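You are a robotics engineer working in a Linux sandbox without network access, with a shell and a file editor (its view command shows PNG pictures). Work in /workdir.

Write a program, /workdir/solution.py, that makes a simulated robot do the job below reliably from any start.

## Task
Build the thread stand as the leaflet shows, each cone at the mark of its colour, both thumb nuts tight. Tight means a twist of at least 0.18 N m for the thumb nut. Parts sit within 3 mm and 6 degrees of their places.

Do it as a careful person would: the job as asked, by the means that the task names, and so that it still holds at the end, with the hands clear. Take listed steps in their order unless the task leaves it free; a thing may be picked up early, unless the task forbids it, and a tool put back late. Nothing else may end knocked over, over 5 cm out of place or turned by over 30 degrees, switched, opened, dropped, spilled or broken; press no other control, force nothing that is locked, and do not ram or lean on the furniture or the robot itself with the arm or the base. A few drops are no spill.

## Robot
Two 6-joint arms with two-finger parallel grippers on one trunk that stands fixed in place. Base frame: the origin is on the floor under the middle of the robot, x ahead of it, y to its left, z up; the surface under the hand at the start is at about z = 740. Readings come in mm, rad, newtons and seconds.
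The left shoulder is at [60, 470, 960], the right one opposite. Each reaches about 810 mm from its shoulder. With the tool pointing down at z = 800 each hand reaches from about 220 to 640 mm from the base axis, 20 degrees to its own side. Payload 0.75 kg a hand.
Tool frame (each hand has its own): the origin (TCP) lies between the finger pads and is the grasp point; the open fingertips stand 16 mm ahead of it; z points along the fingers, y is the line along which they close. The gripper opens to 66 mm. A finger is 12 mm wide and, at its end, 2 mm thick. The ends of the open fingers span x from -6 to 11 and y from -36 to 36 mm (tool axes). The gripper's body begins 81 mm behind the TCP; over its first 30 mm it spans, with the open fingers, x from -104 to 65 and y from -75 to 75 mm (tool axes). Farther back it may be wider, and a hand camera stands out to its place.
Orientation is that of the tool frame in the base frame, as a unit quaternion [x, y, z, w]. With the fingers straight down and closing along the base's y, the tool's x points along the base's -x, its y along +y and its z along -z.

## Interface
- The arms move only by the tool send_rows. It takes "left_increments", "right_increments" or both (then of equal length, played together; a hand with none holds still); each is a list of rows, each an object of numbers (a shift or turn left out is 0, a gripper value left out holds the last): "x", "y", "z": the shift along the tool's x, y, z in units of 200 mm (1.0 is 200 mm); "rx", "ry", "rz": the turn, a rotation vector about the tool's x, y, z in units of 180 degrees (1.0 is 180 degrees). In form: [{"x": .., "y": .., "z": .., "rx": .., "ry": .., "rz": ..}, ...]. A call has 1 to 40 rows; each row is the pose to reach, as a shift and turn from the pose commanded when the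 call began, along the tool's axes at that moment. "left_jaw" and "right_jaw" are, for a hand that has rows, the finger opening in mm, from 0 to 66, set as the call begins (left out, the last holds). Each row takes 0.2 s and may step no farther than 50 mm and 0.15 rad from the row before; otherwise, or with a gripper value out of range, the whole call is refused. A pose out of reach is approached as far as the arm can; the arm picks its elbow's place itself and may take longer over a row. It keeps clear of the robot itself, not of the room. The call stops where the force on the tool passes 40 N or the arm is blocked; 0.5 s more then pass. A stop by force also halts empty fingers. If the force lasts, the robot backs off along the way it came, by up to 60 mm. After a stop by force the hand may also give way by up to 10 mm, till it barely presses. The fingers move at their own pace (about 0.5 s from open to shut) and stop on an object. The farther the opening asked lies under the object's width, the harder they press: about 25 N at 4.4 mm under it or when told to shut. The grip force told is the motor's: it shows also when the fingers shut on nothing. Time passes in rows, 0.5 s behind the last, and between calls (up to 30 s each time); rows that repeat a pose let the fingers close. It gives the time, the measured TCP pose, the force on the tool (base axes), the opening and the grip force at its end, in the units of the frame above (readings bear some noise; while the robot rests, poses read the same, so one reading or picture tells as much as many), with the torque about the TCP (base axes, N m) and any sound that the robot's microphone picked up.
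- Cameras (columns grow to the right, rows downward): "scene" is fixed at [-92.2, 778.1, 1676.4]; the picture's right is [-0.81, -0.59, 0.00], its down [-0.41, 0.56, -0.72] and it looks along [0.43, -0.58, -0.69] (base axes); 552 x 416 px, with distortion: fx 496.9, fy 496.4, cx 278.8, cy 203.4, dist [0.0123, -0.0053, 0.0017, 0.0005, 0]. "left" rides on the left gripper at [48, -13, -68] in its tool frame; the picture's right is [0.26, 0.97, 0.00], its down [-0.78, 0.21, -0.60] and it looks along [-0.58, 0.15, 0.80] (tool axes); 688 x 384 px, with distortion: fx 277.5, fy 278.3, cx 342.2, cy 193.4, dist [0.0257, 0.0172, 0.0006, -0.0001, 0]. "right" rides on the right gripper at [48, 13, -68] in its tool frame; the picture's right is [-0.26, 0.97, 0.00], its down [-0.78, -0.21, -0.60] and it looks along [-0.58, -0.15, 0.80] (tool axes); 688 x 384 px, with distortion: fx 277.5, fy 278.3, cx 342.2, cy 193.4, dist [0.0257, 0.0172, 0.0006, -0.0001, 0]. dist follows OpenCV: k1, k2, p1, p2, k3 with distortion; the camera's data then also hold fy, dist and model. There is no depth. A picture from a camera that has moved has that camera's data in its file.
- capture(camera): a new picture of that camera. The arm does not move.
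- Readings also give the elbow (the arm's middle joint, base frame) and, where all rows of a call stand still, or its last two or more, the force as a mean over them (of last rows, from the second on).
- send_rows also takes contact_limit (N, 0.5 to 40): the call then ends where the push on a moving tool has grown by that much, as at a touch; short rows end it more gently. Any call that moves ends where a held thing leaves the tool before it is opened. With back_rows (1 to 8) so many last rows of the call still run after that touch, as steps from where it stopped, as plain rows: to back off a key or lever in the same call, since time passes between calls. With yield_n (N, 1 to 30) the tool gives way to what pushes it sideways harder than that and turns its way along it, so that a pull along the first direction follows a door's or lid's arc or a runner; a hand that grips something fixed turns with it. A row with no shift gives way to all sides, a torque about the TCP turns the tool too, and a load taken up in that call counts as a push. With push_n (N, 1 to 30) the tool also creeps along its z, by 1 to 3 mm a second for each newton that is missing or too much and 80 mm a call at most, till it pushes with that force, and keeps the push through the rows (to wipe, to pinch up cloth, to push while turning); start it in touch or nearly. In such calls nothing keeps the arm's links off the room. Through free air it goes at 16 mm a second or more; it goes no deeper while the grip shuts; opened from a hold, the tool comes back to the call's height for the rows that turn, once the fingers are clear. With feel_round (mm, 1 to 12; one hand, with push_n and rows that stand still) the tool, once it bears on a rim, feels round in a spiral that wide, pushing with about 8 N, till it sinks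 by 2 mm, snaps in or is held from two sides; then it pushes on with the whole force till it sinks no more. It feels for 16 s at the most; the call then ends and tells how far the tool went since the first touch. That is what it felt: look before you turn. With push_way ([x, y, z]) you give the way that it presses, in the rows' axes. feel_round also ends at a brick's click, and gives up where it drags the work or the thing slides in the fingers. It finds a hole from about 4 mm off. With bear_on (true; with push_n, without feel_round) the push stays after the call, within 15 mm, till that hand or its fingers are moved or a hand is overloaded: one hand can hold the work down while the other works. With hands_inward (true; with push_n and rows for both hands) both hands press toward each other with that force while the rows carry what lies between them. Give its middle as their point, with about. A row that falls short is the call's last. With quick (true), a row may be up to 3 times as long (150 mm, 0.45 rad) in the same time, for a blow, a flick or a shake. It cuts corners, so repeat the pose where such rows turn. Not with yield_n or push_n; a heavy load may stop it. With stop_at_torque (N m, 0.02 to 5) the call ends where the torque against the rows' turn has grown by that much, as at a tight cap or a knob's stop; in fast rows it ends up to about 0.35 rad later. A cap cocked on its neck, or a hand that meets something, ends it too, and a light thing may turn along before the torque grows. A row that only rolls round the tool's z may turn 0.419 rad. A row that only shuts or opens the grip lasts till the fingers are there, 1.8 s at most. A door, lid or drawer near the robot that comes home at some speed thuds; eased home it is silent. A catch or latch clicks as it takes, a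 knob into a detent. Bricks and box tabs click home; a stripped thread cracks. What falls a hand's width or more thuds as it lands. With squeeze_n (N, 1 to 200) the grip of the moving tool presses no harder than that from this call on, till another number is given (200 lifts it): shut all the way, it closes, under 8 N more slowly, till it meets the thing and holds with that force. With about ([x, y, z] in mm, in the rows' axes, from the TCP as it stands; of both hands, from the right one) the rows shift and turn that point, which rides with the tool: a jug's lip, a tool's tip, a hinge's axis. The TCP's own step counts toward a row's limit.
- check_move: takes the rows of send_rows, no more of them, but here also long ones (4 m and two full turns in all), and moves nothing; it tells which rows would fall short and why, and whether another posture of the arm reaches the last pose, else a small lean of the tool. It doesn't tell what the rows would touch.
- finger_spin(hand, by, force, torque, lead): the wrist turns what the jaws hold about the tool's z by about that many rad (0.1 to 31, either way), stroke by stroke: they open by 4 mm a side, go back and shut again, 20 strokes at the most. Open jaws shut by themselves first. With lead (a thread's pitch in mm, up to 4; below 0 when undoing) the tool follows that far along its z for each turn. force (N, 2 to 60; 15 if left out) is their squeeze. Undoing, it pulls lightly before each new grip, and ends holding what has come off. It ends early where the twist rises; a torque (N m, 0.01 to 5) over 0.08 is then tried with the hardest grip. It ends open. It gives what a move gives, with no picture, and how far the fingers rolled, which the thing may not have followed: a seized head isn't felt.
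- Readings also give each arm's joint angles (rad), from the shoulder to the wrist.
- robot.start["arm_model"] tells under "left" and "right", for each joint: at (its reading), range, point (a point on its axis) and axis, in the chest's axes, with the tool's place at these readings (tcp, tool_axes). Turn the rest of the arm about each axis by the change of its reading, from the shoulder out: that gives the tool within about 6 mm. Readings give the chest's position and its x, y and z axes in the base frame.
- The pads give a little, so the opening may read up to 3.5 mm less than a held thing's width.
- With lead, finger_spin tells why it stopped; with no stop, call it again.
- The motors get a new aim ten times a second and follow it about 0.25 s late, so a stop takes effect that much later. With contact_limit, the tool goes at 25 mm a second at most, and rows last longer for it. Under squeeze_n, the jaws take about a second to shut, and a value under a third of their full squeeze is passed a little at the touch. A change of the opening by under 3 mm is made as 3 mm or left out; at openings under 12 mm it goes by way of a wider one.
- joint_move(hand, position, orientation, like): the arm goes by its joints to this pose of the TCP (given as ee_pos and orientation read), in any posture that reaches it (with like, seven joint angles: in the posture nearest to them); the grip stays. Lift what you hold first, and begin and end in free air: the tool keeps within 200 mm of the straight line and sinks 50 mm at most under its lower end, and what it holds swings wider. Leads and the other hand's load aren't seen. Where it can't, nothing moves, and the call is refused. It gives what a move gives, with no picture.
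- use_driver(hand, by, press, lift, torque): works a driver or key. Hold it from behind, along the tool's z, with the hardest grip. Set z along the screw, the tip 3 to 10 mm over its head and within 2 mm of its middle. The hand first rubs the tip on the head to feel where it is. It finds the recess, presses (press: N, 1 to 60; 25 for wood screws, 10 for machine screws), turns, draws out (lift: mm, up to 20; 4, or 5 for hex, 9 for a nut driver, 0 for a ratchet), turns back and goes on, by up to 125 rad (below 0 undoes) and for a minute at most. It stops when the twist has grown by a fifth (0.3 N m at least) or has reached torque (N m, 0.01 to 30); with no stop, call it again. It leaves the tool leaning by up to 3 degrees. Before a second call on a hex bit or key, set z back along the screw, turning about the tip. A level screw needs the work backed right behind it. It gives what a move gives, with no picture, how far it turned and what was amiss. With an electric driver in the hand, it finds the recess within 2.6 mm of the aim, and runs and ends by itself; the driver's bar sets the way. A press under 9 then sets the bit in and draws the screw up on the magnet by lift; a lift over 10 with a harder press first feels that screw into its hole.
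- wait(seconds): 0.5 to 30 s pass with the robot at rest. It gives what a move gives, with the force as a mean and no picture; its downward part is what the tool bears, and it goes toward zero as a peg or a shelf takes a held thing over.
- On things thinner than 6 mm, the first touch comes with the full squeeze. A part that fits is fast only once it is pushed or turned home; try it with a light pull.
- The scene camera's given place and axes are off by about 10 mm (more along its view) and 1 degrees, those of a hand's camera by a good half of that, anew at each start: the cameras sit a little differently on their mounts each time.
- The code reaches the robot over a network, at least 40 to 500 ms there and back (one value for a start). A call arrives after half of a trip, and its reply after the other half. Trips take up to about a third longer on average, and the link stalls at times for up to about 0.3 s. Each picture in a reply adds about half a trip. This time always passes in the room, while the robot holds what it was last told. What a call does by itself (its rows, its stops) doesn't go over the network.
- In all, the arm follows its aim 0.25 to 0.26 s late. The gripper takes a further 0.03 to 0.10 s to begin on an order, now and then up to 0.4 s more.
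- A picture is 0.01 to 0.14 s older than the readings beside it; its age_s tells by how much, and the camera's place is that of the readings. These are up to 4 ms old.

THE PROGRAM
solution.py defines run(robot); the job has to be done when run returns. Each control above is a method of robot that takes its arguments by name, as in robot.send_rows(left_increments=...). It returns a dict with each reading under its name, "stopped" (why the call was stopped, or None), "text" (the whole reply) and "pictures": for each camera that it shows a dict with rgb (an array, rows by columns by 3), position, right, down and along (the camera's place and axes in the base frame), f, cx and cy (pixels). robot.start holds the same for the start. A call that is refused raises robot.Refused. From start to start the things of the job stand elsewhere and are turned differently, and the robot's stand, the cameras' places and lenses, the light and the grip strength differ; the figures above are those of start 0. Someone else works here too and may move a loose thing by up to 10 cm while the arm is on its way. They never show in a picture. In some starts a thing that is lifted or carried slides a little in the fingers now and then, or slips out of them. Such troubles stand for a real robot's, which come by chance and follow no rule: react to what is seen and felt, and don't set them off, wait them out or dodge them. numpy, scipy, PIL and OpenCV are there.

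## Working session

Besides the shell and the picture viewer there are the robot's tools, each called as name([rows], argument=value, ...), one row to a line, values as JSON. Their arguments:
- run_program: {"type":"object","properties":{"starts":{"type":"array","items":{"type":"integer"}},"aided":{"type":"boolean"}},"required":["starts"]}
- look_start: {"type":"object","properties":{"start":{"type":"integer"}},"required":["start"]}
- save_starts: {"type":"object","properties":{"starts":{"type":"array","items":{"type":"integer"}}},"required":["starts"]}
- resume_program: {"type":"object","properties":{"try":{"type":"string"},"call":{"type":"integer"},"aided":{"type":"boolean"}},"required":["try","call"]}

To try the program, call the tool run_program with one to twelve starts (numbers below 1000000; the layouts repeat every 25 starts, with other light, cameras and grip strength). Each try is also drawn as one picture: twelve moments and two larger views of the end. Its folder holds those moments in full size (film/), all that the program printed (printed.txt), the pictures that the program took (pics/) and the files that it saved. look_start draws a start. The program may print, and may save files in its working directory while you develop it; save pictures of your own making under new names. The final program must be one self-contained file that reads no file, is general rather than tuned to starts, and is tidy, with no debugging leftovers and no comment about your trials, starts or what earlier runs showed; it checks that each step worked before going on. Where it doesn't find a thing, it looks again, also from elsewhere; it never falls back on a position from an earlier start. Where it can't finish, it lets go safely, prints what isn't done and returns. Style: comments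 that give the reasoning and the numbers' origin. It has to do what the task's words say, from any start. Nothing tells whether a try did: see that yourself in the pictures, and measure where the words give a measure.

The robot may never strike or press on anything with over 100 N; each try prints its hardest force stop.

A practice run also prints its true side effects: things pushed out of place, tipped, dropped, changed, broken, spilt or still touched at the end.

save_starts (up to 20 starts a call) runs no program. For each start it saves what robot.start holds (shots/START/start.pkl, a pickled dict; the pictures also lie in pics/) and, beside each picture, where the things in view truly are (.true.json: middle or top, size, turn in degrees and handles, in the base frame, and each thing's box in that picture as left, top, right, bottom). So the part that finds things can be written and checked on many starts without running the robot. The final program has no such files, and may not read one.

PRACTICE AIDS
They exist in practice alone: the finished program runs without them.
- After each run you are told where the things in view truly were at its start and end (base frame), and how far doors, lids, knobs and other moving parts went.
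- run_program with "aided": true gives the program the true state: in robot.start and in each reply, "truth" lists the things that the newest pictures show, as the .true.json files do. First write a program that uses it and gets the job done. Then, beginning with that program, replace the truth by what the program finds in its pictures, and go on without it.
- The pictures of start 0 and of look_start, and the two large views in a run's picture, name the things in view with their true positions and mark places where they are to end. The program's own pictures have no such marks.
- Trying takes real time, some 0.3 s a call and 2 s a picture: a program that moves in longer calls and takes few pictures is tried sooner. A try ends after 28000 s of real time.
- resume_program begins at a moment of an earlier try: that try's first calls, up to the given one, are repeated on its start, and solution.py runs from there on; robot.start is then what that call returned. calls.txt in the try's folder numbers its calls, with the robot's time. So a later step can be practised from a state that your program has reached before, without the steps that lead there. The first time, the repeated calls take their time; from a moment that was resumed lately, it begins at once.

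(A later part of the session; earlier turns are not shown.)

run_program(starts=[0,3,4,5,7,8,9,10,11,12,13,16], aided=true)

```text
start 0: the program ran to its end; ended at 1506 s after 862 calls; force stops 0; side effects: none; picture: runs/020_start0/film.png
truly, at the start (base frame, mm): thread stand foot middle [437.0, 80.0, 797.0], turned -89.0 degrees; square post middle [546.0, 249.0, 866.0], turned -96.0 degrees; square post middle [605.0, 242.0, 866.0], turned -96.0 degrees; cone dish middle [323.0, -228.0, 750.0], turned -86.0 degrees; cone holder middle [693.0, 345.0, 757.0], turned -140.0 degrees; binding thread cone middle [591.0, 359.0, 824.0], turned -97.0 degrees; cone dish middle [468.0, -210.0, 750.0], turned -80.0 degrees; cone holder middle [538.0, 19.0, 757.0], turned 100.0 degrees; binding thread cone middle [308.0, 452.0, 824.0], turned 95.0 degrees; cone dish middle [676.0, -267.0, 750.0], turned 31.0 degrees; cone holder middle [579.0, 168.0, 757.0], turned 109.0 degrees; binding thread cone middle [457.0, 363.0, 824.0], turned 6.0 degrees; thread guide bar middle [310.0, 89.0, 758.0], turned -91.0 degrees; thumb nut middle [596.0, -50.0, 749.0], turned -114.0 degrees; thumb nut middle [530.0, -49.0, 749.0], turned 83.0 degrees; toothed pulley middle [320.0, 645.0, 750.0], turned -90.0 degrees
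truly, at the end (base frame, mm): thread stand foot middle [437.0, 80.0, 797.0], turned -89.0 degrees; square post middle [439.0, -106.0, 874.0], turned 178.0 degrees; square post middle [435.0, 267.0, 874.0], turned -92.0 degrees; cone dish middle [437.0, 190.0, 766.0], turned 50.0 degrees; binding thread cone middle [437.0, 191.0, 843.0], turned -96.0 degrees; cone dish middle [438.0, -30.0, 766.0], turned 71.0 degrees; binding thread cone middle [438.0, 79.0, 843.0], turned 51.0 degrees; cone dish middle [437.0, 81.0, 766.0], turned 76.0 degrees; binding thread cone middle [439.0, -30.0, 843.0], turned -23.0 degrees; thread guide bar middle [437.0, 80.0, 975.0], turned -90.0 degrees; thumb nut middle [435.0, 267.0, 988.0], turned -68.0 degrees; thumb nut middle [439.0, -106.0, 988.0], turned -42.0 degrees; chain divider middle [370.0, -390.0, 755.0], turned -85.0 degrees; knurled nut middle [320.0, 565.0, 750.0], turned -90.0 degrees; chain divider middle [430.0, -390.0, 755.0], turned -88.0 degrees; scrap tray middle [445.0, 503.0, 755.0], turned -90.0 degrees
Setback: the left arm finds no free way
Setback: the left arm finds no free way
The thread stand is built and both thumb nuts are tight.
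calls 862 sim 1506 real 3077 cpu 212

start 3: the program ran to its end; ended at 979 s after 586 calls; force stops 0; side effects: creel cone1 is still touched; picture: runs/020_start3/film.png
truly, at the start (base frame, mm): thread stand foot middle [426.0, 158.0, 797.0], turned -91.0 degrees; square post middle [549.0, 356.0, 866.0], turned -86.0 degrees; square post middle [609.0, 360.0, 866.0], turned -86.0 degrees; cone dish middle [319.0, -122.0, 750.0], turned -2.0 degrees; cone holder middle [555.0, 284.0, 757.0], turned -61.0 degrees; binding thread cone middle [616.0, 466.0, 824.0], turned -58.0 degrees; cone dish middle [485.0, -137.0, 750.0], turned -88.0 degrees; cone holder middle [562.0, 200.0, 757.0], turned -84.0 degrees; binding thread cone middle [290.0, 504.0, 824.0], turned 36.0 degrees; cone dish middle [647.0, -124.0, 750.0], turned -90.0 degrees; cone holder middle [571.0, 141.0, 757.0], turned 91.0 degrees; binding thread cone middle [477.0, 460.0, 824.0], turned -1.0 degrees; thread guide bar middle [302.0, 191.0, 758.0], turned -95.0 degrees; thumb nut middle [565.0, 48.0, 749.0], turned 66.0 degrees; thumb nut middle [560.0, -40.0, 749.0], turned 76.0 degrees; chain divider middle [370.0, -290.0, 755.0], turned -85.0 degrees
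truly, at the end (base frame, mm): thread stand foot middle [426.0, 158.0, 797.0], turned -91.0 degrees; square post middle [422.0, -28.0, 874.0], turned 179.0 degrees; square post middle [430.0, 346.0, 874.0], turned -91.0 degrees; cone dish middle [428.0, 268.0, 766.0], turned -168.0 degrees; binding thread cone middle [616.0, 466.0, 824.0], turned -58.0 degrees; cone dish middle [426.0, 159.0, 766.0], turned 13.0 degrees; binding thread cone middle [223.0, 560.0, 1018.0], turned 27.0 degrees; cone dish middle [424.0, 48.0, 766.0], turned -61.0 degrees; cone holder middle [427.0, 158.0, 794.0], turned 101.0 degrees; binding thread cone middle [424.0, 48.0, 843.0], turned -50.0 degrees; thread guide bar middle [302.0, 191.0, 758.0], turned -95.0 degrees; thumb nut middle [299.0, -40.0, 749.0], turned 49.0 degrees; thumb nut middle [560.0, -40.0, 749.0], turned 76.0 degrees; chain divider middle [370.0, -290.0, 755.0], turned -85.0 degrees; knurled nut middle [320.0, 665.0, 750.0], turned -90.0 degrees; chain divider middle [430.0, -290.0, 755.0], turned -88.0 degrees
Setback: the cone does not go down
Setback: the cone does not go down
Setback: the cone does not go down
Setback: the cone does not go down
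Setback: the cone does not go down
Setback: the cone does not go down
Setback: the cone does not go down
Setback: the cone does not go down
Setback: the cone does not go down
Setback: the cone does not go down
Setback: the cone does not go down
Setback: the cone does not go down
Setback: the cone does not go down
Not done: the middle cone, the left cone, the guide bar, the left thumb nut, the right thumb nut
calls 586 sim 979 real 1710 cpu 168

start 4: the program ran to its end; ended at 1588 s after 846 calls; force stops 0; side effects: none; picture: runs/020_start4/film.png
truly, at the start (base frame, mm): thread stand foot middle [426.0, 68.0, 797.0], turned -91.0 degrees; square post middle [527.0, 237.0, 866.0], turned -92.0 degrees; square post middle [587.0, 236.0, 866.0], turned -92.0 degrees; cone dish middle [325.0, -241.0, 750.0], turned 1.0 degrees; cone holder middle [555.0, 329.0, 757.0], turned 66.0 degrees; binding thread cone middle [665.0, 356.0, 824.0], turned 129.0 degrees; cone dish middle [478.0, -241.0, 750.0], turned 135.0 degrees; cone holder middle [555.0, 93.0, 757.0], turned -48.0 degrees; binding thread cone middle [296.0, 429.0, 824.0], turned 46.0 degrees; cone dish middle [651.0, -236.0, 750.0], turned 10.0 degrees; cone holder middle [590.0, -6.0, 757.0], turned -89.0 degrees; binding thread cone middle [429.0, 370.0, 824.0], turned 6.0 degrees; thread guide bar middle [294.0, 48.0, 758.0], turned -91.0 degrees; thumb nut middle [529.0, -71.0, 749.0], turned 161.0 degrees; thumb nut middle [578.0, -122.0, 749.0], turned 9.0 degrees; toothed pulley middle [320.0, 645.0, 750.0], turned -90.0 degrees
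truly, at the end (base frame, mm): thread stand foot middle [426.0, 68.0, 797.0], turned -91.0 degrees; square post middle [422.0, -119.0, 875.0], turned 179.0 degrees; square post middle [430.0, 255.0, 874.0], turned -93.0 degrees; cone dish middle [424.0, -42.0, 766.0], turned -133.0 degrees; binding thread cone middle [430.0, 178.0, 843.0], turned 129.0 degrees; cone dish middle [428.0, 178.0, 766.0], turned -145.0 degrees; binding thread cone middle [427.0, 68.0, 843.0], turned 2.0 degrees; cone dish middle [426.0, 67.0, 766.0], turned 41.0 degrees; binding thread cone middle [424.0, -44.0, 843.0], turned -23.0 degrees; thread guide bar middle [426.0, 68.0, 975.0], turned -91.0 degrees; thumb nut middle [430.0, 255.0, 988.0], turned 80.0 degrees; knurled nut middle [320.0, 565.0, 750.0], turned -90.0 degrees; chain divider middle [370.0, -390.0, 755.0], turned -85.0 degrees; toothed pulley middle [320.0, 645.0, 750.0], turned -90.0 degrees; chain divider middle [430.0, -390.0, 755.0], turned -88.0 degrees; spacer sleeve middle [320.0, 725.0, 752.0], turned -90.0 degrees
Setback: the cone does not go down
Setback: the left arm was stopped: stopped in row 4 (left hand): the held thing left the tool; the commanded pose is now the measured one
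Setback: the left arm was stopped: stopped in row 4 (left hand): the held thing left the tool; the commanded pose is now the measured one
Setback: the left arm was stopped: stopped in row 4 (left hand): the held thing left the tool; the commanded pose is now the measured one
Setback: the left arm was stopped: stopped in row 4 (left hand): the held thing left the tool; the commanded pose is now the measured one
Setback: the left arm was stopped: stopped in row 4 (left hand): the held thing left the tool; the commanded pose is now the measured one
Setback: the left arm was stopped: stopped in row 4 (left hand): the held thing left the tool; the commanded pose is now the measured one
Setback: the left arm was stopped: stopped in row 4 (left hand): the held thing left the tool; the commanded pose is now the measured one
Setback: the left arm was stopped: stopped in row 4 (left hand): the held thing left the tool; the commanded pose is now the measured one
Setback: the left arm was stopped: stopped in row 3 (left hand): the held thing left the tool; the commanded pose is now the measured one
Setback: the left arm was stopped: stopped in row 4 (left hand): the held thing left the tool; the commanded pose is now the measured one
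Not done: the left thumb nut, the right thumb nut
calls 846 sim 1588 real 3026 cpu 114

start 5: the program ran to its end; ended at 1805 s after 1043 calls; force stops 0; side effects: none; picture: runs/020_start5/film.png
truly, at the start (base frame, mm): thread stand foot middle [444.0, 115.0, 797.0], turned -87.0 degrees; square post middle [550.0, 303.0, 866.0], turned -90.0 degrees; square post middle [610.0, 303.0, 866.0], turned -90.0 degrees; cone dish middle [324.0, -191.0, 750.0], turned -91.0 degrees; cone holder middle [574.0, 250.0, 757.0], turned -87.0 degrees; binding thread cone middle [687.0, 415.0, 824.0], turned -15.0 degrees; cone dish middle [469.0, -165.0, 750.0], turned -92.0 degrees; cone holder middle [548.0, 113.0, 757.0], turned 85.0 degrees; binding thread cone middle [307.0, 387.0, 824.0], turned -83.0 degrees; cone dish middle [616.0, -199.0, 750.0], turned -77.0 degrees; cone holder middle [607.0, 134.0, 757.0], turned -69.0 degrees; binding thread cone middle [447.0, 416.0, 824.0], turned 101.0 degrees; thread guide bar middle [323.0, 116.0, 758.0], turned -91.0 degrees; thumb nut middle [552.0, 38.0, 749.0], turned -98.0 degrees; thumb nut middle [607.0, 35.0, 749.0], turned 29.0 degrees; toothed pulley middle [320.0, 695.0, 750.0], turned -90.0 degrees
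truly, at the end (base frame, mm): thread stand foot middle [444.0, 115.0, 797.0], turned -87.0 degrees; square post middle [454.0, -72.0, 874.0], turned -180.0 degrees; square post middle [434.0, 301.0, 874.0], turned -89.0 degrees; cone dish middle [443.0, 114.0, 766.0], turned 62.0 degrees; binding thread cone middle [438.0, 225.0, 843.0], turned 0.0 degrees; cone dish middle [438.0, 224.0, 766.0], turned 28.0 degrees; binding thread cone middle [444.0, 114.0, 843.0], turned -110.0 degrees; cone dish middle [450.0, 5.0, 766.0], turned -59.0 degrees; binding thread cone middle [450.0, 4.0, 843.0], turned 58.0 degrees; thread guide bar middle [444.0, 115.0, 975.0], turned -87.0 degrees; thumb nut middle [434.0, 301.0, 988.0], turned -35.0 degrees; thumb nut middle [454.0, -72.0, 988.0], turned -28.0 degrees; chain divider middle [370.0, -340.0, 755.0], turned -85.0 degrees; chain divider middle [430.0, -340.0, 755.0], turned -88.0 degrees; scrap tray middle [445.0, 553.0, 755.0], turned -90.0 degrees; chain divider middle [490.0, -340.0, 755.0], turned -98.0 degrees
Setback: the left arm cannot go straight to [455. -73. 959.]
Setback: the post cannot be set down as it is held
The thread stand is built and both thumb nuts are tight.
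calls 1043 sim 1805 real 3738 cpu 163

start 7: the program ran to its end; ended at 1506 s after 917 calls; force stops 0; side effects: none; picture: runs/020_start7/film.png
truly, at the start (base frame, mm): thread stand foot middle [450.0, 168.0, 797.0], turned -90.0 degrees; square post middle [550.0, 353.0, 866.0], turned -90.0 degrees; square post middle [610.0, 353.0, 866.0], turned -90.0 degrees; cone dish middle [324.0, -135.0, 750.0], turned 85.0 degrees; cone holder middle [605.0, 119.0, 757.0], turned 155.0 degrees; binding thread cone middle [592.0, 457.0, 824.0], turned -107.0 degrees; cone dish middle [471.0, -149.0, 750.0], turned -88.0 degrees; cone holder middle [597.0, 206.0, 757.0], turned -7.0 degrees; binding thread cone middle [316.0, 460.0, 824.0], turned 70.0 degrees; cone dish middle [638.0, -141.0, 750.0], turned -96.0 degrees; cone holder middle [275.0, -34.0, 757.0], turned 156.0 degrees; binding thread cone middle [445.0, 462.0, 824.0], turned 7.0 degrees; thread guide bar middle [338.0, 167.0, 758.0], turned -88.0 degrees; thumb nut middle [554.0, 67.0, 749.0], turned 2.0 degrees; thumb nut middle [567.0, 13.0, 749.0], turned -120.0 degrees; chain divider middle [370.0, -290.0, 755.0], turned -85.0 degrees
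truly, at the end (base frame, mm): thread stand foot middle [450.0, 168.0, 797.0], turned -90.0 degrees; square post middle [450.0, -19.0, 874.0], turned 177.0 degrees; square post middle [450.0, 355.0, 874.0], turned -93.0 degrees; cone dish middle [450.0, 279.0, 766.0], turned -50.0 degrees; binding thread cone middle [451.0, 278.0, 843.0], turned -93.0 degrees; cone dish middle [449.0, 168.0, 766.0], turned 167.0 degrees; binding thread cone middle [451.0, 168.0, 843.0], turned 24.0 degrees; cone dish middle [450.0, 58.0, 766.0], turned -64.0 degrees; binding thread cone middle [451.0, 58.0, 843.0], turned -35.0 degrees; thread guide bar middle [450.0, 168.0, 975.0], turned -90.0 degrees; thumb nut middle [450.0, 355.0, 988.0], turned -1.0 degrees; thumb nut middle [450.0, -19.0, 988.0], turned -177.0 degrees; chain divider middle [370.0, -290.0, 755.0], turned -85.0 degrees; knurled nut middle [320.0, 665.0, 750.0], turned -90.0 degrees; chain divider middle [430.0, -290.0, 755.0], turned -88.0 degrees; toothed pulley middle [320.0, 745.0, 750.0], turned -90.0 degrees
Setback: the fingers missed the thumb nut
The thread stand is built and both thumb nuts are tight.
calls 917 sim 1506 real 3088 cpu 143

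start 8: the program ran to its end; ended at 1743 s after 910 calls; force stops 0; side effects: none; picture: runs/020_start8/film.png
truly, at the start (base frame, mm): thread stand foot middle [442.0, 63.0, 797.0], turned -91.0 degrees; square post middle [545.0, 254.0, 866.0], turned -95.0 degrees; square post middle [605.0, 249.0, 866.0], turned -95.0 degrees; cone dish middle [375.0, -239.0, 750.0], turned 29.0 degrees; cone holder middle [555.0, 168.0, 757.0], turned 164.0 degrees; binding thread cone middle [620.0, 355.0, 824.0], turned -86.0 degrees; cone dish middle [532.0, -221.0, 750.0], turned -95.0 degrees; cone holder middle [559.0, 64.0, 757.0], turned 35.0 degrees; binding thread cone middle [316.0, 354.0, 824.0], turned 117.0 degrees; cone dish middle [698.0, -255.0, 750.0], turned 48.0 degrees; cone holder middle [555.0, -8.0, 757.0], turned 170.0 degrees; binding thread cone middle [487.0, 367.0, 824.0], turned 5.0 degrees; thread guide bar middle [317.0, 59.0, 758.0], turned -95.0 degrees; thumb nut middle [561.0, -72.0, 749.0], turned 173.0 degrees; thumb nut middle [543.0, -122.0, 749.0], turned -71.0 degrees; bar rest middle [317.0, 59.0, 747.0], turned -95.0 degrees
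truly, at the end (base frame, mm): thread stand foot middle [442.0, 63.0, 797.0], turned -91.0 degrees; square post middle [438.0, -124.0, 874.0], turned -93.0 degrees; square post middle [447.0, 250.0, 874.0], turned -94.0 degrees; cone dish middle [444.0, 173.0, 766.0], turned 146.0 degrees; binding thread cone middle [445.0, 173.0, 843.0], turned -58.0 degrees; cone dish middle [440.0, -47.0, 766.0], turned -67.0 degrees; binding thread cone middle [442.0, 62.0, 843.0], turned 85.0 degrees; cone dish middle [442.0, 63.0, 766.0], turned 91.0 degrees; binding thread cone middle [441.0, -48.0, 843.0], turned 4.0 degrees; thread guide bar middle [441.0, 64.0, 975.0], turned -91.0 degrees; thumb nut middle [447.0, 250.0, 988.0], turned 125.0 degrees; thumb nut middle [438.0, -124.0, 988.0], turned 138.0 degrees; chain divider middle [370.0, -390.0, 755.0], turned -85.0 degrees; chain divider middle [430.0, -390.0, 755.0], turned -88.0 degrees; scrap tray middle [445.0, 503.0, 755.0], turned -90.0 degrees; chain divider middle [490.0, -390.0, 755.0], turned -98.0 degrees
Setback: the holder has been moved
Setback: the colours of cones and marks are not all seen
The thread stand is built and both thumb nuts are tight.
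calls 910 sim 1743 real 3250 cpu 161

start 9: the program ran to its end; ended at 1558 s after 924 calls; force stops 0; side effects: none; picture: runs/020_start9/film.png
truly, at the start (base frame, mm): thread stand foot middle [429.0, 72.0, 797.0], turned -88.0 degrees; square post middle [546.0, 217.0, 866.0], turned -55.0 degrees; square post middle [595.0, 252.0, 866.0], turned -55.0 degrees; cone dish middle [340.0, -226.0, 750.0], turned 95.0 degrees; cone holder middle [590.0, 91.0, 757.0], turned 167.0 degrees; binding thread cone middle [619.0, 352.0, 824.0], turned -169.0 degrees; cone dish middle [475.0, -224.0, 750.0], turned -90.0 degrees; cone holder middle [604.0, -42.0, 757.0], turned 108.0 degrees; binding thread cone middle [303.0, 452.0, 824.0], turned -178.0 degrees; cone dish middle [621.0, -259.0, 750.0], turned 31.0 degrees; cone holder middle [555.0, 23.0, 757.0], turned -144.0 degrees; binding thread cone middle [429.0, 358.0, 824.0], turned 14.0 degrees; thread guide bar middle [318.0, 137.0, 758.0], turned -90.0 degrees; thumb nut middle [537.0, -68.0, 749.0], turned 120.0 degrees; thumb nut middle [582.0, -137.0, 749.0], turned 122.0 degrees; bar rest middle [318.0, 137.0, 747.0], turned -90.0 degrees
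truly, at the end (base frame, mm): thread stand foot middle [429.0, 72.0, 797.0], turned -88.0 degrees; square post middle [424.0, 259.0, 874.0], turned -1.0 degrees; square post middle [434.0, -115.0, 874.0], turned -91.0 degrees; cone dish middle [425.0, 182.0, 766.0], turned -68.0 degrees; binding thread cone middle [426.0, 182.0, 843.0], turned -154.0 degrees; cone dish middle [432.0, -39.0, 766.0], turned 107.0 degrees; binding thread cone middle [430.0, 71.0, 843.0], turned 138.0 degrees; cone dish middle [429.0, 72.0, 766.0], turned 93.0 degrees; binding thread cone middle [434.0, -38.0, 843.0], turned 2.0 degrees; thread guide bar middle [430.0, 73.0, 975.0], turned -88.0 degrees; thumb nut middle [424.0, 259.0, 988.0], turned 122.0 degrees; chain divider middle [370.0, -390.0, 755.0], turned -85.0 degrees; knurled nut middle [320.0, 565.0, 750.0], turned -90.0 degrees; chain divider middle [430.0, -390.0, 755.0], turned -88.0 degrees; chain divider middle [490.0, -390.0, 755.0], turned -98.0 degrees; scrap tray middle [445.0, 503.0, 755.0], turned -90.0 degrees
Setback: the left arm was stopped: stopped in row 5 (left hand): the held thing left the tool; the commanded pose is now the measured one
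The thread stand is built and both thumb nuts are tight.
calls 924 sim 1558 real 3081 cpu 146

start 10: the program ran to its end; ended at 1266 s after 638 calls; force stops 0; side effects: none; picture: runs/020_start10/film.png
truly, at the start (base frame, mm): thread stand foot middle [436.0, 61.0, 797.0], turned -92.0 degrees; square post middle [541.0, 213.0, 866.0], turned -104.0 degrees; square post middle [600.0, 198.0, 866.0], turned -104.0 degrees; cone dish middle [313.0, -229.0, 750.0], turned 84.0 degrees; cone holder middle [557.0, 136.0, 757.0], turned -11.0 degrees; binding thread cone middle [629.0, 337.0, 824.0], turned 16.0 degrees; cone dish middle [471.0, -222.0, 750.0], turned -91.0 degrees; cone holder middle [607.0, 77.0, 757.0], turned 154.0 degrees; binding thread cone middle [335.0, 358.0, 824.0], turned -40.0 degrees; cone dish middle [691.0, -251.0, 750.0], turned -174.0 degrees; cone holder middle [540.0, 42.0, 757.0], turned -103.0 degrees; binding thread cone middle [493.0, 368.0, 824.0], turned 9.0 degrees; thread guide bar middle [304.0, 57.0, 758.0], turned -86.0 degrees; thumb nut middle [537.0, -21.0, 749.0], turned -61.0 degrees; thumb nut middle [554.0, -84.0, 749.0], turned -52.0 degrees; bar rest middle [304.0, 57.0, 747.0], turned -86.0 degrees
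truly, at the end (base frame, mm): thread stand foot middle [436.0, 61.0, 797.0], turned -92.0 degrees; square post middle [349.0, -80.0, 771.0], turned -103.0 degrees; square post middle [442.0, 248.0, 874.0], turned -92.0 degrees; cone dish middle [433.0, -50.0, 766.0], turned -52.0 degrees; cone holder middle [437.0, 61.0, 794.0], turned -73.0 degrees; binding thread cone middle [629.0, 337.0, 824.0], turned 16.0 degrees; cone dish middle [440.0, 170.0, 766.0], turned -77.0 degrees; cone holder middle [433.0, -49.0, 794.0], turned 121.0 degrees; binding thread cone middle [335.0, 358.0, 824.0], turned -40.0 degrees; cone dish middle [436.0, 60.0, 766.0], turned -131.0 degrees; cone holder middle [440.0, 171.0, 794.0], turned -135.0 degrees; binding thread cone middle [563.0, 8.0, 824.0], turned -53.0 degrees; thread guide bar middle [304.0, 57.0, 758.0], turned -86.0 degrees; thumb nut middle [577.0, -108.0, 749.0], turned -70.0 degrees; thumb nut middle [274.0, -49.0, 749.0], turned 85.0 degrees; chain divider middle [370.0, -390.0, 755.0], turned -85.0 degrees
Setback: the cone does not go down
Setback: the cone does not go down
Setback: the cone does not go down
Setback: the cone does not go down
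Setback: the cone does not go down
Setback: the cone does not go down
Setback: the cone does not go down
Setback: the cone does not go down
Setback: the cone does not go down
Setback: the cone does not go down
Not done: the right cone, the middle cone, the left cone, the guide bar, the left thumb nut, the right thumb nut
calls 638 sim 1266 real 2256 cpu 136

start 11: the program ran to its end; ended at 1565 s after 942 calls; force stops 0; side effects: none; picture: runs/020_start11/film.png
truly, at the start (base frame, mm): thread stand foot middle [439.0, 69.0, 797.0], turned -90.0 degrees; square post middle [539.0, 247.0, 866.0], turned -92.0 degrees; square post middle [599.0, 245.0, 866.0], turned -92.0 degrees; cone dish middle [329.0, -227.0, 750.0], turned -76.0 degrees; cone holder middle [672.0, 301.0, 757.0], turned 105.0 degrees; binding thread cone middle [580.0, 350.0, 824.0], turned -94.0 degrees; cone dish middle [493.0, -211.0, 750.0], turned -88.0 degrees; cone holder middle [542.0, 64.0, 757.0], turned 97.0 degrees; binding thread cone middle [335.0, 358.0, 824.0], turned -40.0 degrees; cone dish middle [660.0, -246.0, 750.0], turned 143.0 degrees; cone holder middle [604.0, 3.0, 757.0], turned 80.0 degrees; binding thread cone middle [460.0, 358.0, 824.0], turned 10.0 degrees; thread guide bar middle [333.0, 67.0, 758.0], turned -87.0 degrees; thumb nut middle [550.0, -15.0, 749.0], turned 30.0 degrees; thumb nut middle [542.0, -119.0, 749.0], turned -77.0 degrees; toothed pulley middle [320.0, 645.0, 750.0], turned -90.0 degrees
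truly, at the end (base frame, mm): thread stand foot middle [439.0, 69.0, 797.0], turned -90.0 degrees; square post middle [440.0, 256.0, 874.0], turned -93.0 degrees; square post middle [438.0, -118.0, 874.0], turned -93.0 degrees; cone dish middle [439.0, 179.0, 766.0], turned 44.0 degrees; binding thread cone middle [440.0, 179.0, 843.0], turned -36.0 degrees; cone dish middle [437.0, -41.0, 766.0], turned 32.0 degrees; binding thread cone middle [439.0, 68.0, 843.0], turned -67.0 degrees; cone dish middle [439.0, 68.0, 766.0], turned -173.0 degrees; binding thread cone middle [440.0, -42.0, 843.0], turned -21.0 degrees; thread guide bar middle [440.0, 68.0, 975.0], turned -90.0 degrees; thumb nut middle [438.0, -119.0, 988.0], turned -66.0 degrees; thumb nut middle [440.0, 256.0, 988.0], turned -42.0 degrees; chain divider middle [370.0, -390.0, 755.0], turned -85.0 degrees; knurled nut middle [320.0, 565.0, 750.0], turned -90.0 degrees; toothed pulley middle [320.0, 645.0, 750.0], turned -90.0 degrees; chain divider middle [430.0, -390.0, 755.0], turned -88.0 degrees
The thread stand is built and both thumb nuts are tight.
calls 942 sim 1564 real 3194 cpu 168

start 12: the program ran to its end; ended at 1773 s after 927 calls; force stops 0; side effects: none; picture: runs/020_start12/film.png
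truly, at the start (base frame, mm): thread stand foot middle [442.0, 57.0, 797.0], turned -89.0 degrees; square post middle [539.0, 260.0, 866.0], turned -91.0 degrees; square post middle [599.0, 259.0, 866.0], turned -91.0 degrees; cone dish middle [315.0, -244.0, 750.0], turned 146.0 degrees; cone holder middle [578.0, 183.0, 757.0], turned -107.0 degrees; binding thread cone middle [579.0, 380.0, 824.0], turned -90.0 degrees; cone dish middle [519.0, -232.0, 750.0], turned -100.0 degrees; cone holder middle [690.0, 344.0, 757.0], turned -154.0 degrees; binding thread cone middle [335.0, 358.0, 824.0], turned -40.0 degrees; cone dish middle [720.0, -239.0, 750.0], turned -97.0 degrees; cone holder middle [599.0, 129.0, 757.0], turned -45.0 degrees; binding thread cone middle [460.0, 358.0, 824.0], turned 10.0 degrees; thread guide bar middle [315.0, 69.0, 758.0], turned -85.0 degrees; thumb nut middle [558.0, 29.0, 749.0], turned -60.0 degrees; thumb nut middle [582.0, -123.0, 749.0], turned -107.0 degrees; toothed pulley middle [320.0, 645.0, 750.0], turned -90.0 degrees
truly, at the end (base frame, mm): thread stand foot middle [442.0, 57.0, 797.0], turned -89.0 degrees; square post middle [439.0, 244.0, 874.0], turned -91.0 degrees; square post middle [445.0, -131.0, 875.0], turned -92.0 degrees; cone dish middle [440.0, 167.0, 766.0], turned -108.0 degrees; binding thread cone middle [441.0, 167.0, 843.0], turned -58.0 degrees; cone dish middle [444.0, -53.0, 766.0], turned 66.0 degrees; binding thread cone middle [442.0, 57.0, 843.0], turned -69.0 degrees; cone dish middle [442.0, 56.0, 766.0], turned -81.0 degrees; binding thread cone middle [445.0, -54.0, 843.0], turned -3.0 degrees; thread guide bar middle [443.0, 56.0, 975.0], turned -89.0 degrees; thumb nut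 middle [445.0, -131.0, 988.0], turned -110.0 degrees; thumb nut middle [439.0, 244.0, 988.0], turned -78.0 degrees; chain divider middle [370.0, -390.0, 755.0], turned -85.0 degrees; knurled nut middle [320.0, 565.0, 750.0], turned -90.0 degrees; toothed pulley middle [320.0, 645.0, 750.0], turned -90.0 degrees; chain divider middle [430.0, -390.0, 755.0], turned -88.0 degrees
The thread stand is built and both thumb nuts are tight.
calls 927 sim 1773 real 3379 cpu 183

start 13: the program ran to its end; ended at 1675 s after 945 calls; force stops 0; side effects: none; picture: runs/020_start13/film.png
truly, at the start (base frame, mm): thread stand foot middle [444.0, 164.0, 797.0], turned -88.0 degrees; square post middle [547.0, 319.0, 866.0], turned -85.0 degrees; square post middle [607.0, 325.0, 866.0], turned -85.0 degrees; cone dish middle [302.0, -165.0, 750.0], turned 138.0 degrees; cone holder middle [712.0, 416.0, 757.0], turned -119.0 degrees; binding thread cone middle [593.0, 448.0, 824.0], turned -116.0 degrees; cone dish middle [457.0, -135.0, 750.0], turned -89.0 degrees; cone holder middle [560.0, 171.0, 757.0], turned -94.0 degrees; binding thread cone middle [288.0, 505.0, 824.0], turned -135.0 degrees; cone dish middle [669.0, -133.0, 750.0], turned 2.0 degrees; cone holder middle [546.0, 250.0, 757.0], turned 137.0 degrees; binding thread cone middle [459.0, 449.0, 824.0], turned 10.0 degrees; thread guide bar middle [287.0, 174.0, 758.0], turned -89.0 degrees; thumb nut middle [576.0, -8.0, 749.0], turned 176.0 degrees; thumb nut middle [569.0, -80.0, 749.0], turned -142.0 degrees; toothed pulley middle [320.0, 745.0, 750.0], turned -90.0 degrees
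truly, at the end (base frame, mm): thread stand foot middle [444.0, 164.0, 797.0], turned -88.0 degrees; square post middle [451.0, -22.0, 874.0], turned -178.0 degrees; square post middle [437.0, 351.0, 874.0], turned -89.0 degrees; cone dish middle [445.0, 164.0, 766.0], turned 49.0 degrees; binding thread cone middle [441.0, 275.0, 843.0], turned -108.0 degrees; cone dish middle [440.0, 274.0, 766.0], turned 93.0 degrees; binding thread cone middle [444.0, 164.0, 843.0], turned -177.0 degrees; cone dish middle [448.0, 55.0, 766.0], turned 19.0 degrees; binding thread cone middle [450.0, 54.0, 843.0], turned -32.0 degrees; thread guide bar middle [444.0, 164.0, 975.0], turned -88.0 degrees; thumb nut middle [576.0, -8.0, 749.0], turned 176.0 degrees; thumb nut middle [437.0, 351.0, 988.0], turned -72.0 degrees; knurled nut middle [320.0, 665.0, 750.0], turned -90.0 degrees; chain divider middle [370.0, -290.0, 755.0], turned -85.0 degrees; chain divider middle [430.0, -290.0, 755.0], turned -88.0 degrees; toothed pulley middle [320.0, 745.0, 750.0], turned -90.0 degrees
Setback: the cone has been moved
Setback: the cone does not go down
Setback: the cone does not go down
Setback: the cone does not go down
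Setback: the cone does not go down
Setback: the cone does not go down
Setback: the left arm was stopped: stopped in row 3 (left hand): the held thing left the tool; the commanded pose is now the measured one
Setback: the left arm was stopped: stopped in row 4 (left hand): the held thing left the tool; the commanded pose is now the measured one
Setback: the left arm was stopped: stopped in row 4 (left hand): the held thing left the tool; the commanded pose is now the measured one
Setback: the left arm was stopped: stopped in row 4 (left hand): the held thing left the tool; the commanded pose is now the measured one
Setback: the left arm was stopped: stopped in row 1 (left hand): the held thing left the tool; the commanded pose is now the measured one
Setback: the left arm was stopped: stopped in row 4 (left hand): the held thing left the tool; the commanded pose is now the measured one
Setback: the left arm was stopped: stopped in row 4 (left hand): the held thing left the tool; the commanded pose is now the measured one
Setback: the left arm was stopped: stopped in row 4 (left hand): the held thing left the tool; the commanded pose is now the measured one
Setback: the left arm was stopped: stopped in row 3 (left hand): the held thing left the tool; the commanded pose is now the measured one
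Setback: the left arm was stopped: stopped in row 1 (left hand): the held thing left the tool; the commanded pose is now the measured one
Not done: the left thumb nut, the right thumb nut
calls 945 sim 1675 real 3390 cpu 195

start 16: the program ran to its end; ended at 979 s after 601 calls; force stops 0; side effects: none; picture: runs/020_start16/film.png
truly, at the start (base frame, mm): thread stand foot middle [429.0, 82.0, 797.0], turned -90.0 degrees; square post middle [539.0, 212.0, 866.0], turned -73.0 degrees; square post middle [596.0, 229.0, 866.0], turned -73.0 degrees; cone dish middle [331.0, -237.0, 750.0], turned -100.0 degrees; cone holder middle [714.0, 331.0, 757.0], turned -45.0 degrees; binding thread cone middle [583.0, 378.0, 824.0], turned -88.0 degrees; cone dish middle [475.0, -219.0, 750.0], turned -97.0 degrees; cone holder middle [594.0, 61.0, 757.0], turned 175.0 degrees; binding thread cone middle [302.0, 413.0, 824.0], turned -90.0 degrees; cone dish middle [722.0, -255.0, 750.0], turned -10.0 degrees; cone holder middle [593.0, -262.0, 757.0], turned 115.0 degrees; binding thread cone middle [460.0, 358.0, 824.0], turned 10.0 degrees; thread guide bar middle [307.0, 70.0, 758.0], turned -96.0 degrees; thumb nut middle [596.0, -9.0, 749.0], turned 56.0 degrees; thumb nut middle [585.0, -122.0, 749.0], turned -11.0 degrees; toothed pulley middle [320.0, 645.0, 750.0], turned -90.0 degrees
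truly, at the end (base frame, mm): thread stand foot middle [429.0, 82.0, 797.0], turned -90.0 degrees; square post middle [539.0, 212.0, 866.0], turned -73.0 degrees; square post middle [596.0, 229.0, 866.0], turned -73.0 degrees; cone dish middle [385.0, -182.0, 750.0], turned -152.0 degrees; cone holder middle [714.0, 331.0, 757.0], turned -45.0 degrees; binding thread cone middle [583.0, 378.0, 824.0], turned -88.0 degrees; cone dish middle [554.0, 26.0, 750.0], turned 54.0 degrees; cone holder middle [603.0, 77.0, 757.0], turned 171.0 degrees; binding thread cone middle [302.0, 413.0, 824.0], turned -90.0 degrees; cone dish middle [722.0, -255.0, 750.0], turned -10.0 degrees; cone holder middle [593.0, -262.0, 757.0], turned 115.0 degrees; binding thread cone middle [460.0, 358.0, 824.0], turned 10.0 degrees; thread guide bar middle [307.0, 70.0, 758.0], turned -96.0 degrees; thumb nut middle [619.0, -11.0, 749.0], turned 52.0 degrees; thumb nut middle [585.0, -122.0, 749.0], turned -11.0 degrees; chain divider middle [370.0, -390.0, 755.0], turned -85.0 degrees
Setback: the dish does not go on
Setback: the dish does not go on
Setback: the dish does not go down
Setback: the dish does not go down
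Setback: the dish does not go down
Setback: the dish does not go down
Setback: the dish does not go on
Setback: the dish does not go on
Setback: the dish has been moved
Setback: the dish has been moved
Not done: the left dish, the middle dish, the right dish, the left holder, the middle holder, the right holder, the right post, the left post, the right cone, the middle cone, the left cone, the guide bar, the left thumb nut, the right thumb nut
calls 601 sim 979 real 1822 cpu 283
```

```bash
cd /workdir; f=runs/020_start3/log.txt; n=$(grep -n "SETBACK" $f | head -1 | cut -d: -f1); sed -n "$((n-48)),$((n+26))p" $f | cut -c1-230
```

```text
  #425 t723 l look cpu 0.2: cone*[63/21][ 0.2 -0.1 -0.3][-0.  -0.1 -0. ]
   #426 t725 l glide z123.8 miss [ 0.19 -0.51 -0.11] rot [0.02 0.02 0.29] F [ 4.4 -4.5  0.5] g46.7 lag [ 3 52 -7  1  9  1] 
   #427 t727 TAP beside [ 0.16 -0.47] ended [ -2.39   1.44 -13.61] F [-0.8  0.8 -0.6]
  #428 t727 l look cpu 0.2: cone*[74/21][ 0.   0.1 -0.2][ 0.1  0.1 -0. ]
   #429 t729 l glide z81.6 miss [-0.33  1.7  -0.39] rot [ 0.01  0.21 -0.12] F [ 4.6 -4.4 -0.2] g46.7 lag [ 2 50 -2 -7 10  5] 
   #430 t730 l glide z62.1 miss [ 0.82  1.4  -2.5 ] rot [-0.37  0.12 -0.04] F [0.2 0.4 0. ] g46.7 lag [ 3  9 -2  3  4 -2] 
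   #431 t731 l glide z42.6 miss [ 0.4   1.61 -0.84] rot [-0.21 -0.07 -0.15] F [ 0.3 -1.4  0.2] g46.7 lag [ 0  2  5  6  1 -9] 
   #432 t733 l glide z23.1 miss [-0.68  1.88 -0.76] rot [-0.06  0.14  0.2 ] F [ 1.4 -0.4  0.2] g46.7 lag [5 3 2 3 6 0] 
   #433 t734 l glide z17.6 miss [-0.56 -0.    2.14] rot [ 0.01 -0.05 -0.44] F [-0.5  0.9  4.2] g46.7 lag [ 4  1 -4  1 10 -3] 
  #434 t734 l look cpu 0.2: cone*[68/21]
   #435 t736 l jaw (66.0,) -> 65.8 f0.0 F [ 1.3 -1.3  0.8]
   #436 t738 l glide z202.7 miss [0.75 0.2  0.35] rot [-0.13 -0.33  0.04] F [ 3.5 -3.8 -0.5] g65.8 lag [ 4 47 -1 -2 -9  4] 
  #437 t738 l look cpu 0.2: cone[90/21][-0.3 -0.2  0.7][-0.1 -0.  -0. ]
== checkpoint 437
  #438 t744 l travel [398. 284. 989.] miss [-0.63 -1.62 -1.47] cpu 0.2 dur 5.9
  #439 t744 l look cpu 0.3: foot[95/21][0.2 0.  0. ][-0.  0. -0.]
#439 t744 SEATED the right cone True off [-0.16  0.08  0.53] tilt 0.1
== checkpoint 439
   COLOURS marks [array([95.57, 23.84, 16.05], dtype=float32), array([118.82,  82.21,   8.64], dtype=float32), array([27.11, 20.64, 15.47], dtype=float32)] cones [array([39.08, 34.21, 30.86], dtype=float32), array([105.49,  29.12,
  plan cpu 0.1 cone belief [293. 502. 827.] tilt 0 truth [290.0, 504.0, 824.0] tilt 0 -> the middle cone [428. 156. 759.] tilt 0
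#439 t744 PICK cone at [293. 502. 740.] by left lean 20 score 9.3
  #440 t752 l travel [ 246.  489. 1006.] miss [ 0.46  0.64 -0.31] cpu 0.2 dur 7.3
  #441 t752 l look cpu 0.2: foot[74/11]
  #442 t754 l travel [276. 497. 922.] miss [-1.51  2.46 -1.94] cpu 0.1 dur 2.6
  #443 t754 l look cpu 0.2: foot[91/9]
   #444 t756 l glide z147.1 miss [ 0.92 -0.32 -2.72] rot [0.11 0.18 0.44] F [0.  0.4 1.9] g65.8 lag [ 9  7 -3 -8 -7 17] 
  #445 t756 l look cpu 0.2: foot[94/6]
   #446 t758 l glide z134.6 miss [-1.54 -0.39 -1.07] rot [-0.07  0.16 -0.11] F [-0.3  0.6  2.4] g65.8 lag [ 5 -4  1 -4  1  6] 
   #447 t759 l glide z129.9 miss [-0.49 -0.2  -1.57] rot [-0.19  0.25  0.51] F [-2.8 -0.3 -0.2] g65.8 lag [-2  3 15  4  0 -7] 
   #448 t761 l jaw (0,) -> 43.7 f29.0 F [-1.3 -1.   0.6]
   #449 t762 l glide z25.0 miss [-0.09 -0.32 -1.11] rot [-0.08  0.43  0.22] F [ 0.6 -0.5 -4.4] g43.7 lag [ 4 33  9  1 -1 -1] 
  #450 t762 l look cpu 0.2: foot[95/9] cone*[77/13][1.7 0.2 0.5][ 0.1 -0.7  0. ]
== checkpoint 450
#450 t762 PUT the middle cone at [428. 156. 759.]
  #451 t769 l travel [ 430.  154. 1005.] miss [-0.29  3.13  0.9 ] cpu 0.4 dur 6.7
  #452 t769 l look cpu 0.3: cone*[35/14]
   #453 t771 l glide z123.8 miss [-2.63  0.38 -3.41] rot [0.11 0.49 0.27] F [ 1.2 -1.   0.4] g43.2 lag [ 5  4  3  2  2 -1] 
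      trim asked [ 2.8  0.   0.   0.  -5.3  0. ] got [ 5.1  1.2  0.8 -5.7 -0.2 11.8]
   #455 t774 TAP beside [-1.35  1.01] ended [-2.4   0.97 -8.47] F [ 0.6 -0.6  0.5]
  #456 t774 l look cpu 0.3: cone*[43/13]
   #457 t776 l glide z85.6 miss [-0.56  1.26  0.72] rot [0.01 0.47 0.12] F [ 0.  -0.1  0.6] g43.2 lag [  6   9 -10  -3  15   7] 
   #458 t778 l glide z64.8 miss [-2.26  0.02  0.65] rot [0.   0.37 0.24] F [ 0.4 -0.8  0.6] g43.2 lag [ 1  6 -4  5 11 -5] 
   #459 t780 l glide z43.9 miss [-1.1   0.06  0.69] rot [-0.09  0.41  0.28] F [ 0.5 -1.2  0.5] g43.2 lag [-2  8 -9  8 14 -6] 
   #460 t781 l glide z23.1 miss [-1.04  0.86  1.22] rot [0.02 0.37 0.27] F [ 0.1 -0.3  1.4] g43.2 lag [ 1  6 -7  4 14 -1] 
   #461 t782 l glide z17.6 miss [ 1.   -1.33  6.21] rot [ 0.06 -0.31 -0.16] F [-1.6  1.6 12.2] g43.2 lag [ 3 -3 -9  0 13  4] 
  #462 t782 l look cpu 0.3: foot[98/8] cone*[61/11][-0.2  0.2  7.9][ 0.2  0.1 -0. ]
   #463 t785 l glide z14.1 miss [ 5.2  -4.7  18.06] rot [ 0.02 -1.7   0.32] F [-8.9  7.4 25.4] g43.2 lag [  4 -26 -12  -4  15   7] 
  #464 t785 l look cpu 0.3: foot[99/7] cone*[66/13][-2.6  2.8 -1.9][ 1.3  1.1 -0. ]
#464 t785 SETBACK the cone does not go down
   #465 t791 l glide z142.7 miss [ 0.13  0.34 -0.33] rot [-0.03 -0.01  0.06] F [ 0.3  0.  -4. ] g43.2 lag [ 2 43 20 -4 -5  7] 
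  #466 t791 l look cpu 0.3: cone*[37/14]
== checkpoint 466
#466 t791 PUT the middle cone at [428. 156. 759.]
  #467 t792 l travel [430. 154. 999.] miss [-1.31  1.46 -0.83] cpu 0.2 dur 1.6
  #468 t792 l look cpu 0.2: cone*[41/11]
   #469 t794 l glide z123.8 miss [-1.88  1.07 -1.44] rot [0.11 0.51 0.06] F [-0.2 -0.5  1. ] g43.2 lag [ 5  6 -2  1  9 -1] 
      trim asked [ 0.6  0.   0.   0.  -6.5  0. ] got [  1.1  -0.    4.1  -3.4 -12.8   3.9]
   #471 t797 TAP beside [ 0.18 -0.8 ] ended [-1.75  0.56 -8.8 ] F [-1.1  0.2 -0.4]
  #472 t797 l look cpu 0.2: cone*[46/11][-5.9  3.7 -1.8][ 2.8  4.  -0. ]
   #473 t799 l glide z84.0 miss [-0.49  1.29 -0.6 ] rot [-0.03  0.19  0.29] F [ 3.6 -3.1 -0.4] g43.2 lag [ 6 42  0 -2  6  1] 
   #474 t801 l glide z63.7 miss [-1.61 -0.16  0.41] rot [0.06 0.16 0.13] F [ 0.7 -0.2  1.7] g43.2 lag [ 3  3 -1  3  9 -4] 
   #475 t802 l glide z43.4 miss [-0.94  0.87 -0.69] rot [0.19 0.38 0.33] F [-0.8  0.5  1.8] g43.2 lag [ 4  8 -5 -3 13  8] 
   #476 t804 l glide z23.1 miss [ 1.55 -2.29  5.59] rot [-0.02 -0.75 -0.36] F [-0.7  0.9  5.7] g43.5 lag [ 5 -6 -2  0  3  0] 
   #477 t805 l glide z17.6 miss [ 3.61 -4.31 10.05] rot [ 0.11 -1.4  -0.24] F [0.5 1.3 9.8] g43.5 lag [  5 -13  -4 -12   1   3] 
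  #478 t805 l look cpu 0.3: cone*[57/12][ 1. -2.  2.][-1.4 -1.  -0. ]
   #479 t808 l glide z14.1 miss [ 4.44 -6.45 16.01] rot [ 0.18 -2.01 -0.56] F [-8.7  7.2 14.8] g43.2 lag [  7 -25  15 -19  -4   8] 
  #480 t808 l look cpu 0.2: cone*[53/12]
#480 t808 SETBACK the cone does not go down
   #481 t813 l glide z136.7 miss [ 0.28  0.25 -0.57] rot [-0.17  0.04 -0.05] F [ 0.2 -0.5 -3.7] g43.2 lag [ 1 43 19  0 -4  0] 
  #482 t813 l look cpu 0.2: cone*[42/10]
== checkpoint 482
#482 t813 PUT a free spot at [546. 177. 740.]
  #483 t820 l travel [547. 176. 884.] miss [ 0.12 -0.43  0.82] cpu 0.3 dur 7.1
  #484 t820 l look cpu 0.2: cone*[64/9][ 3.3  4.9 -0.4][ 2.1 -1.4  0. ]
   #485 t822 l glide z3.7 miss [ 2.56 -3.71  6.14] rot [ 0.04 -0.6  -0.19] F [ 0.1  0.6 11. ] g43.2 lag [  1   2 -12  -1   8  -3] 
```

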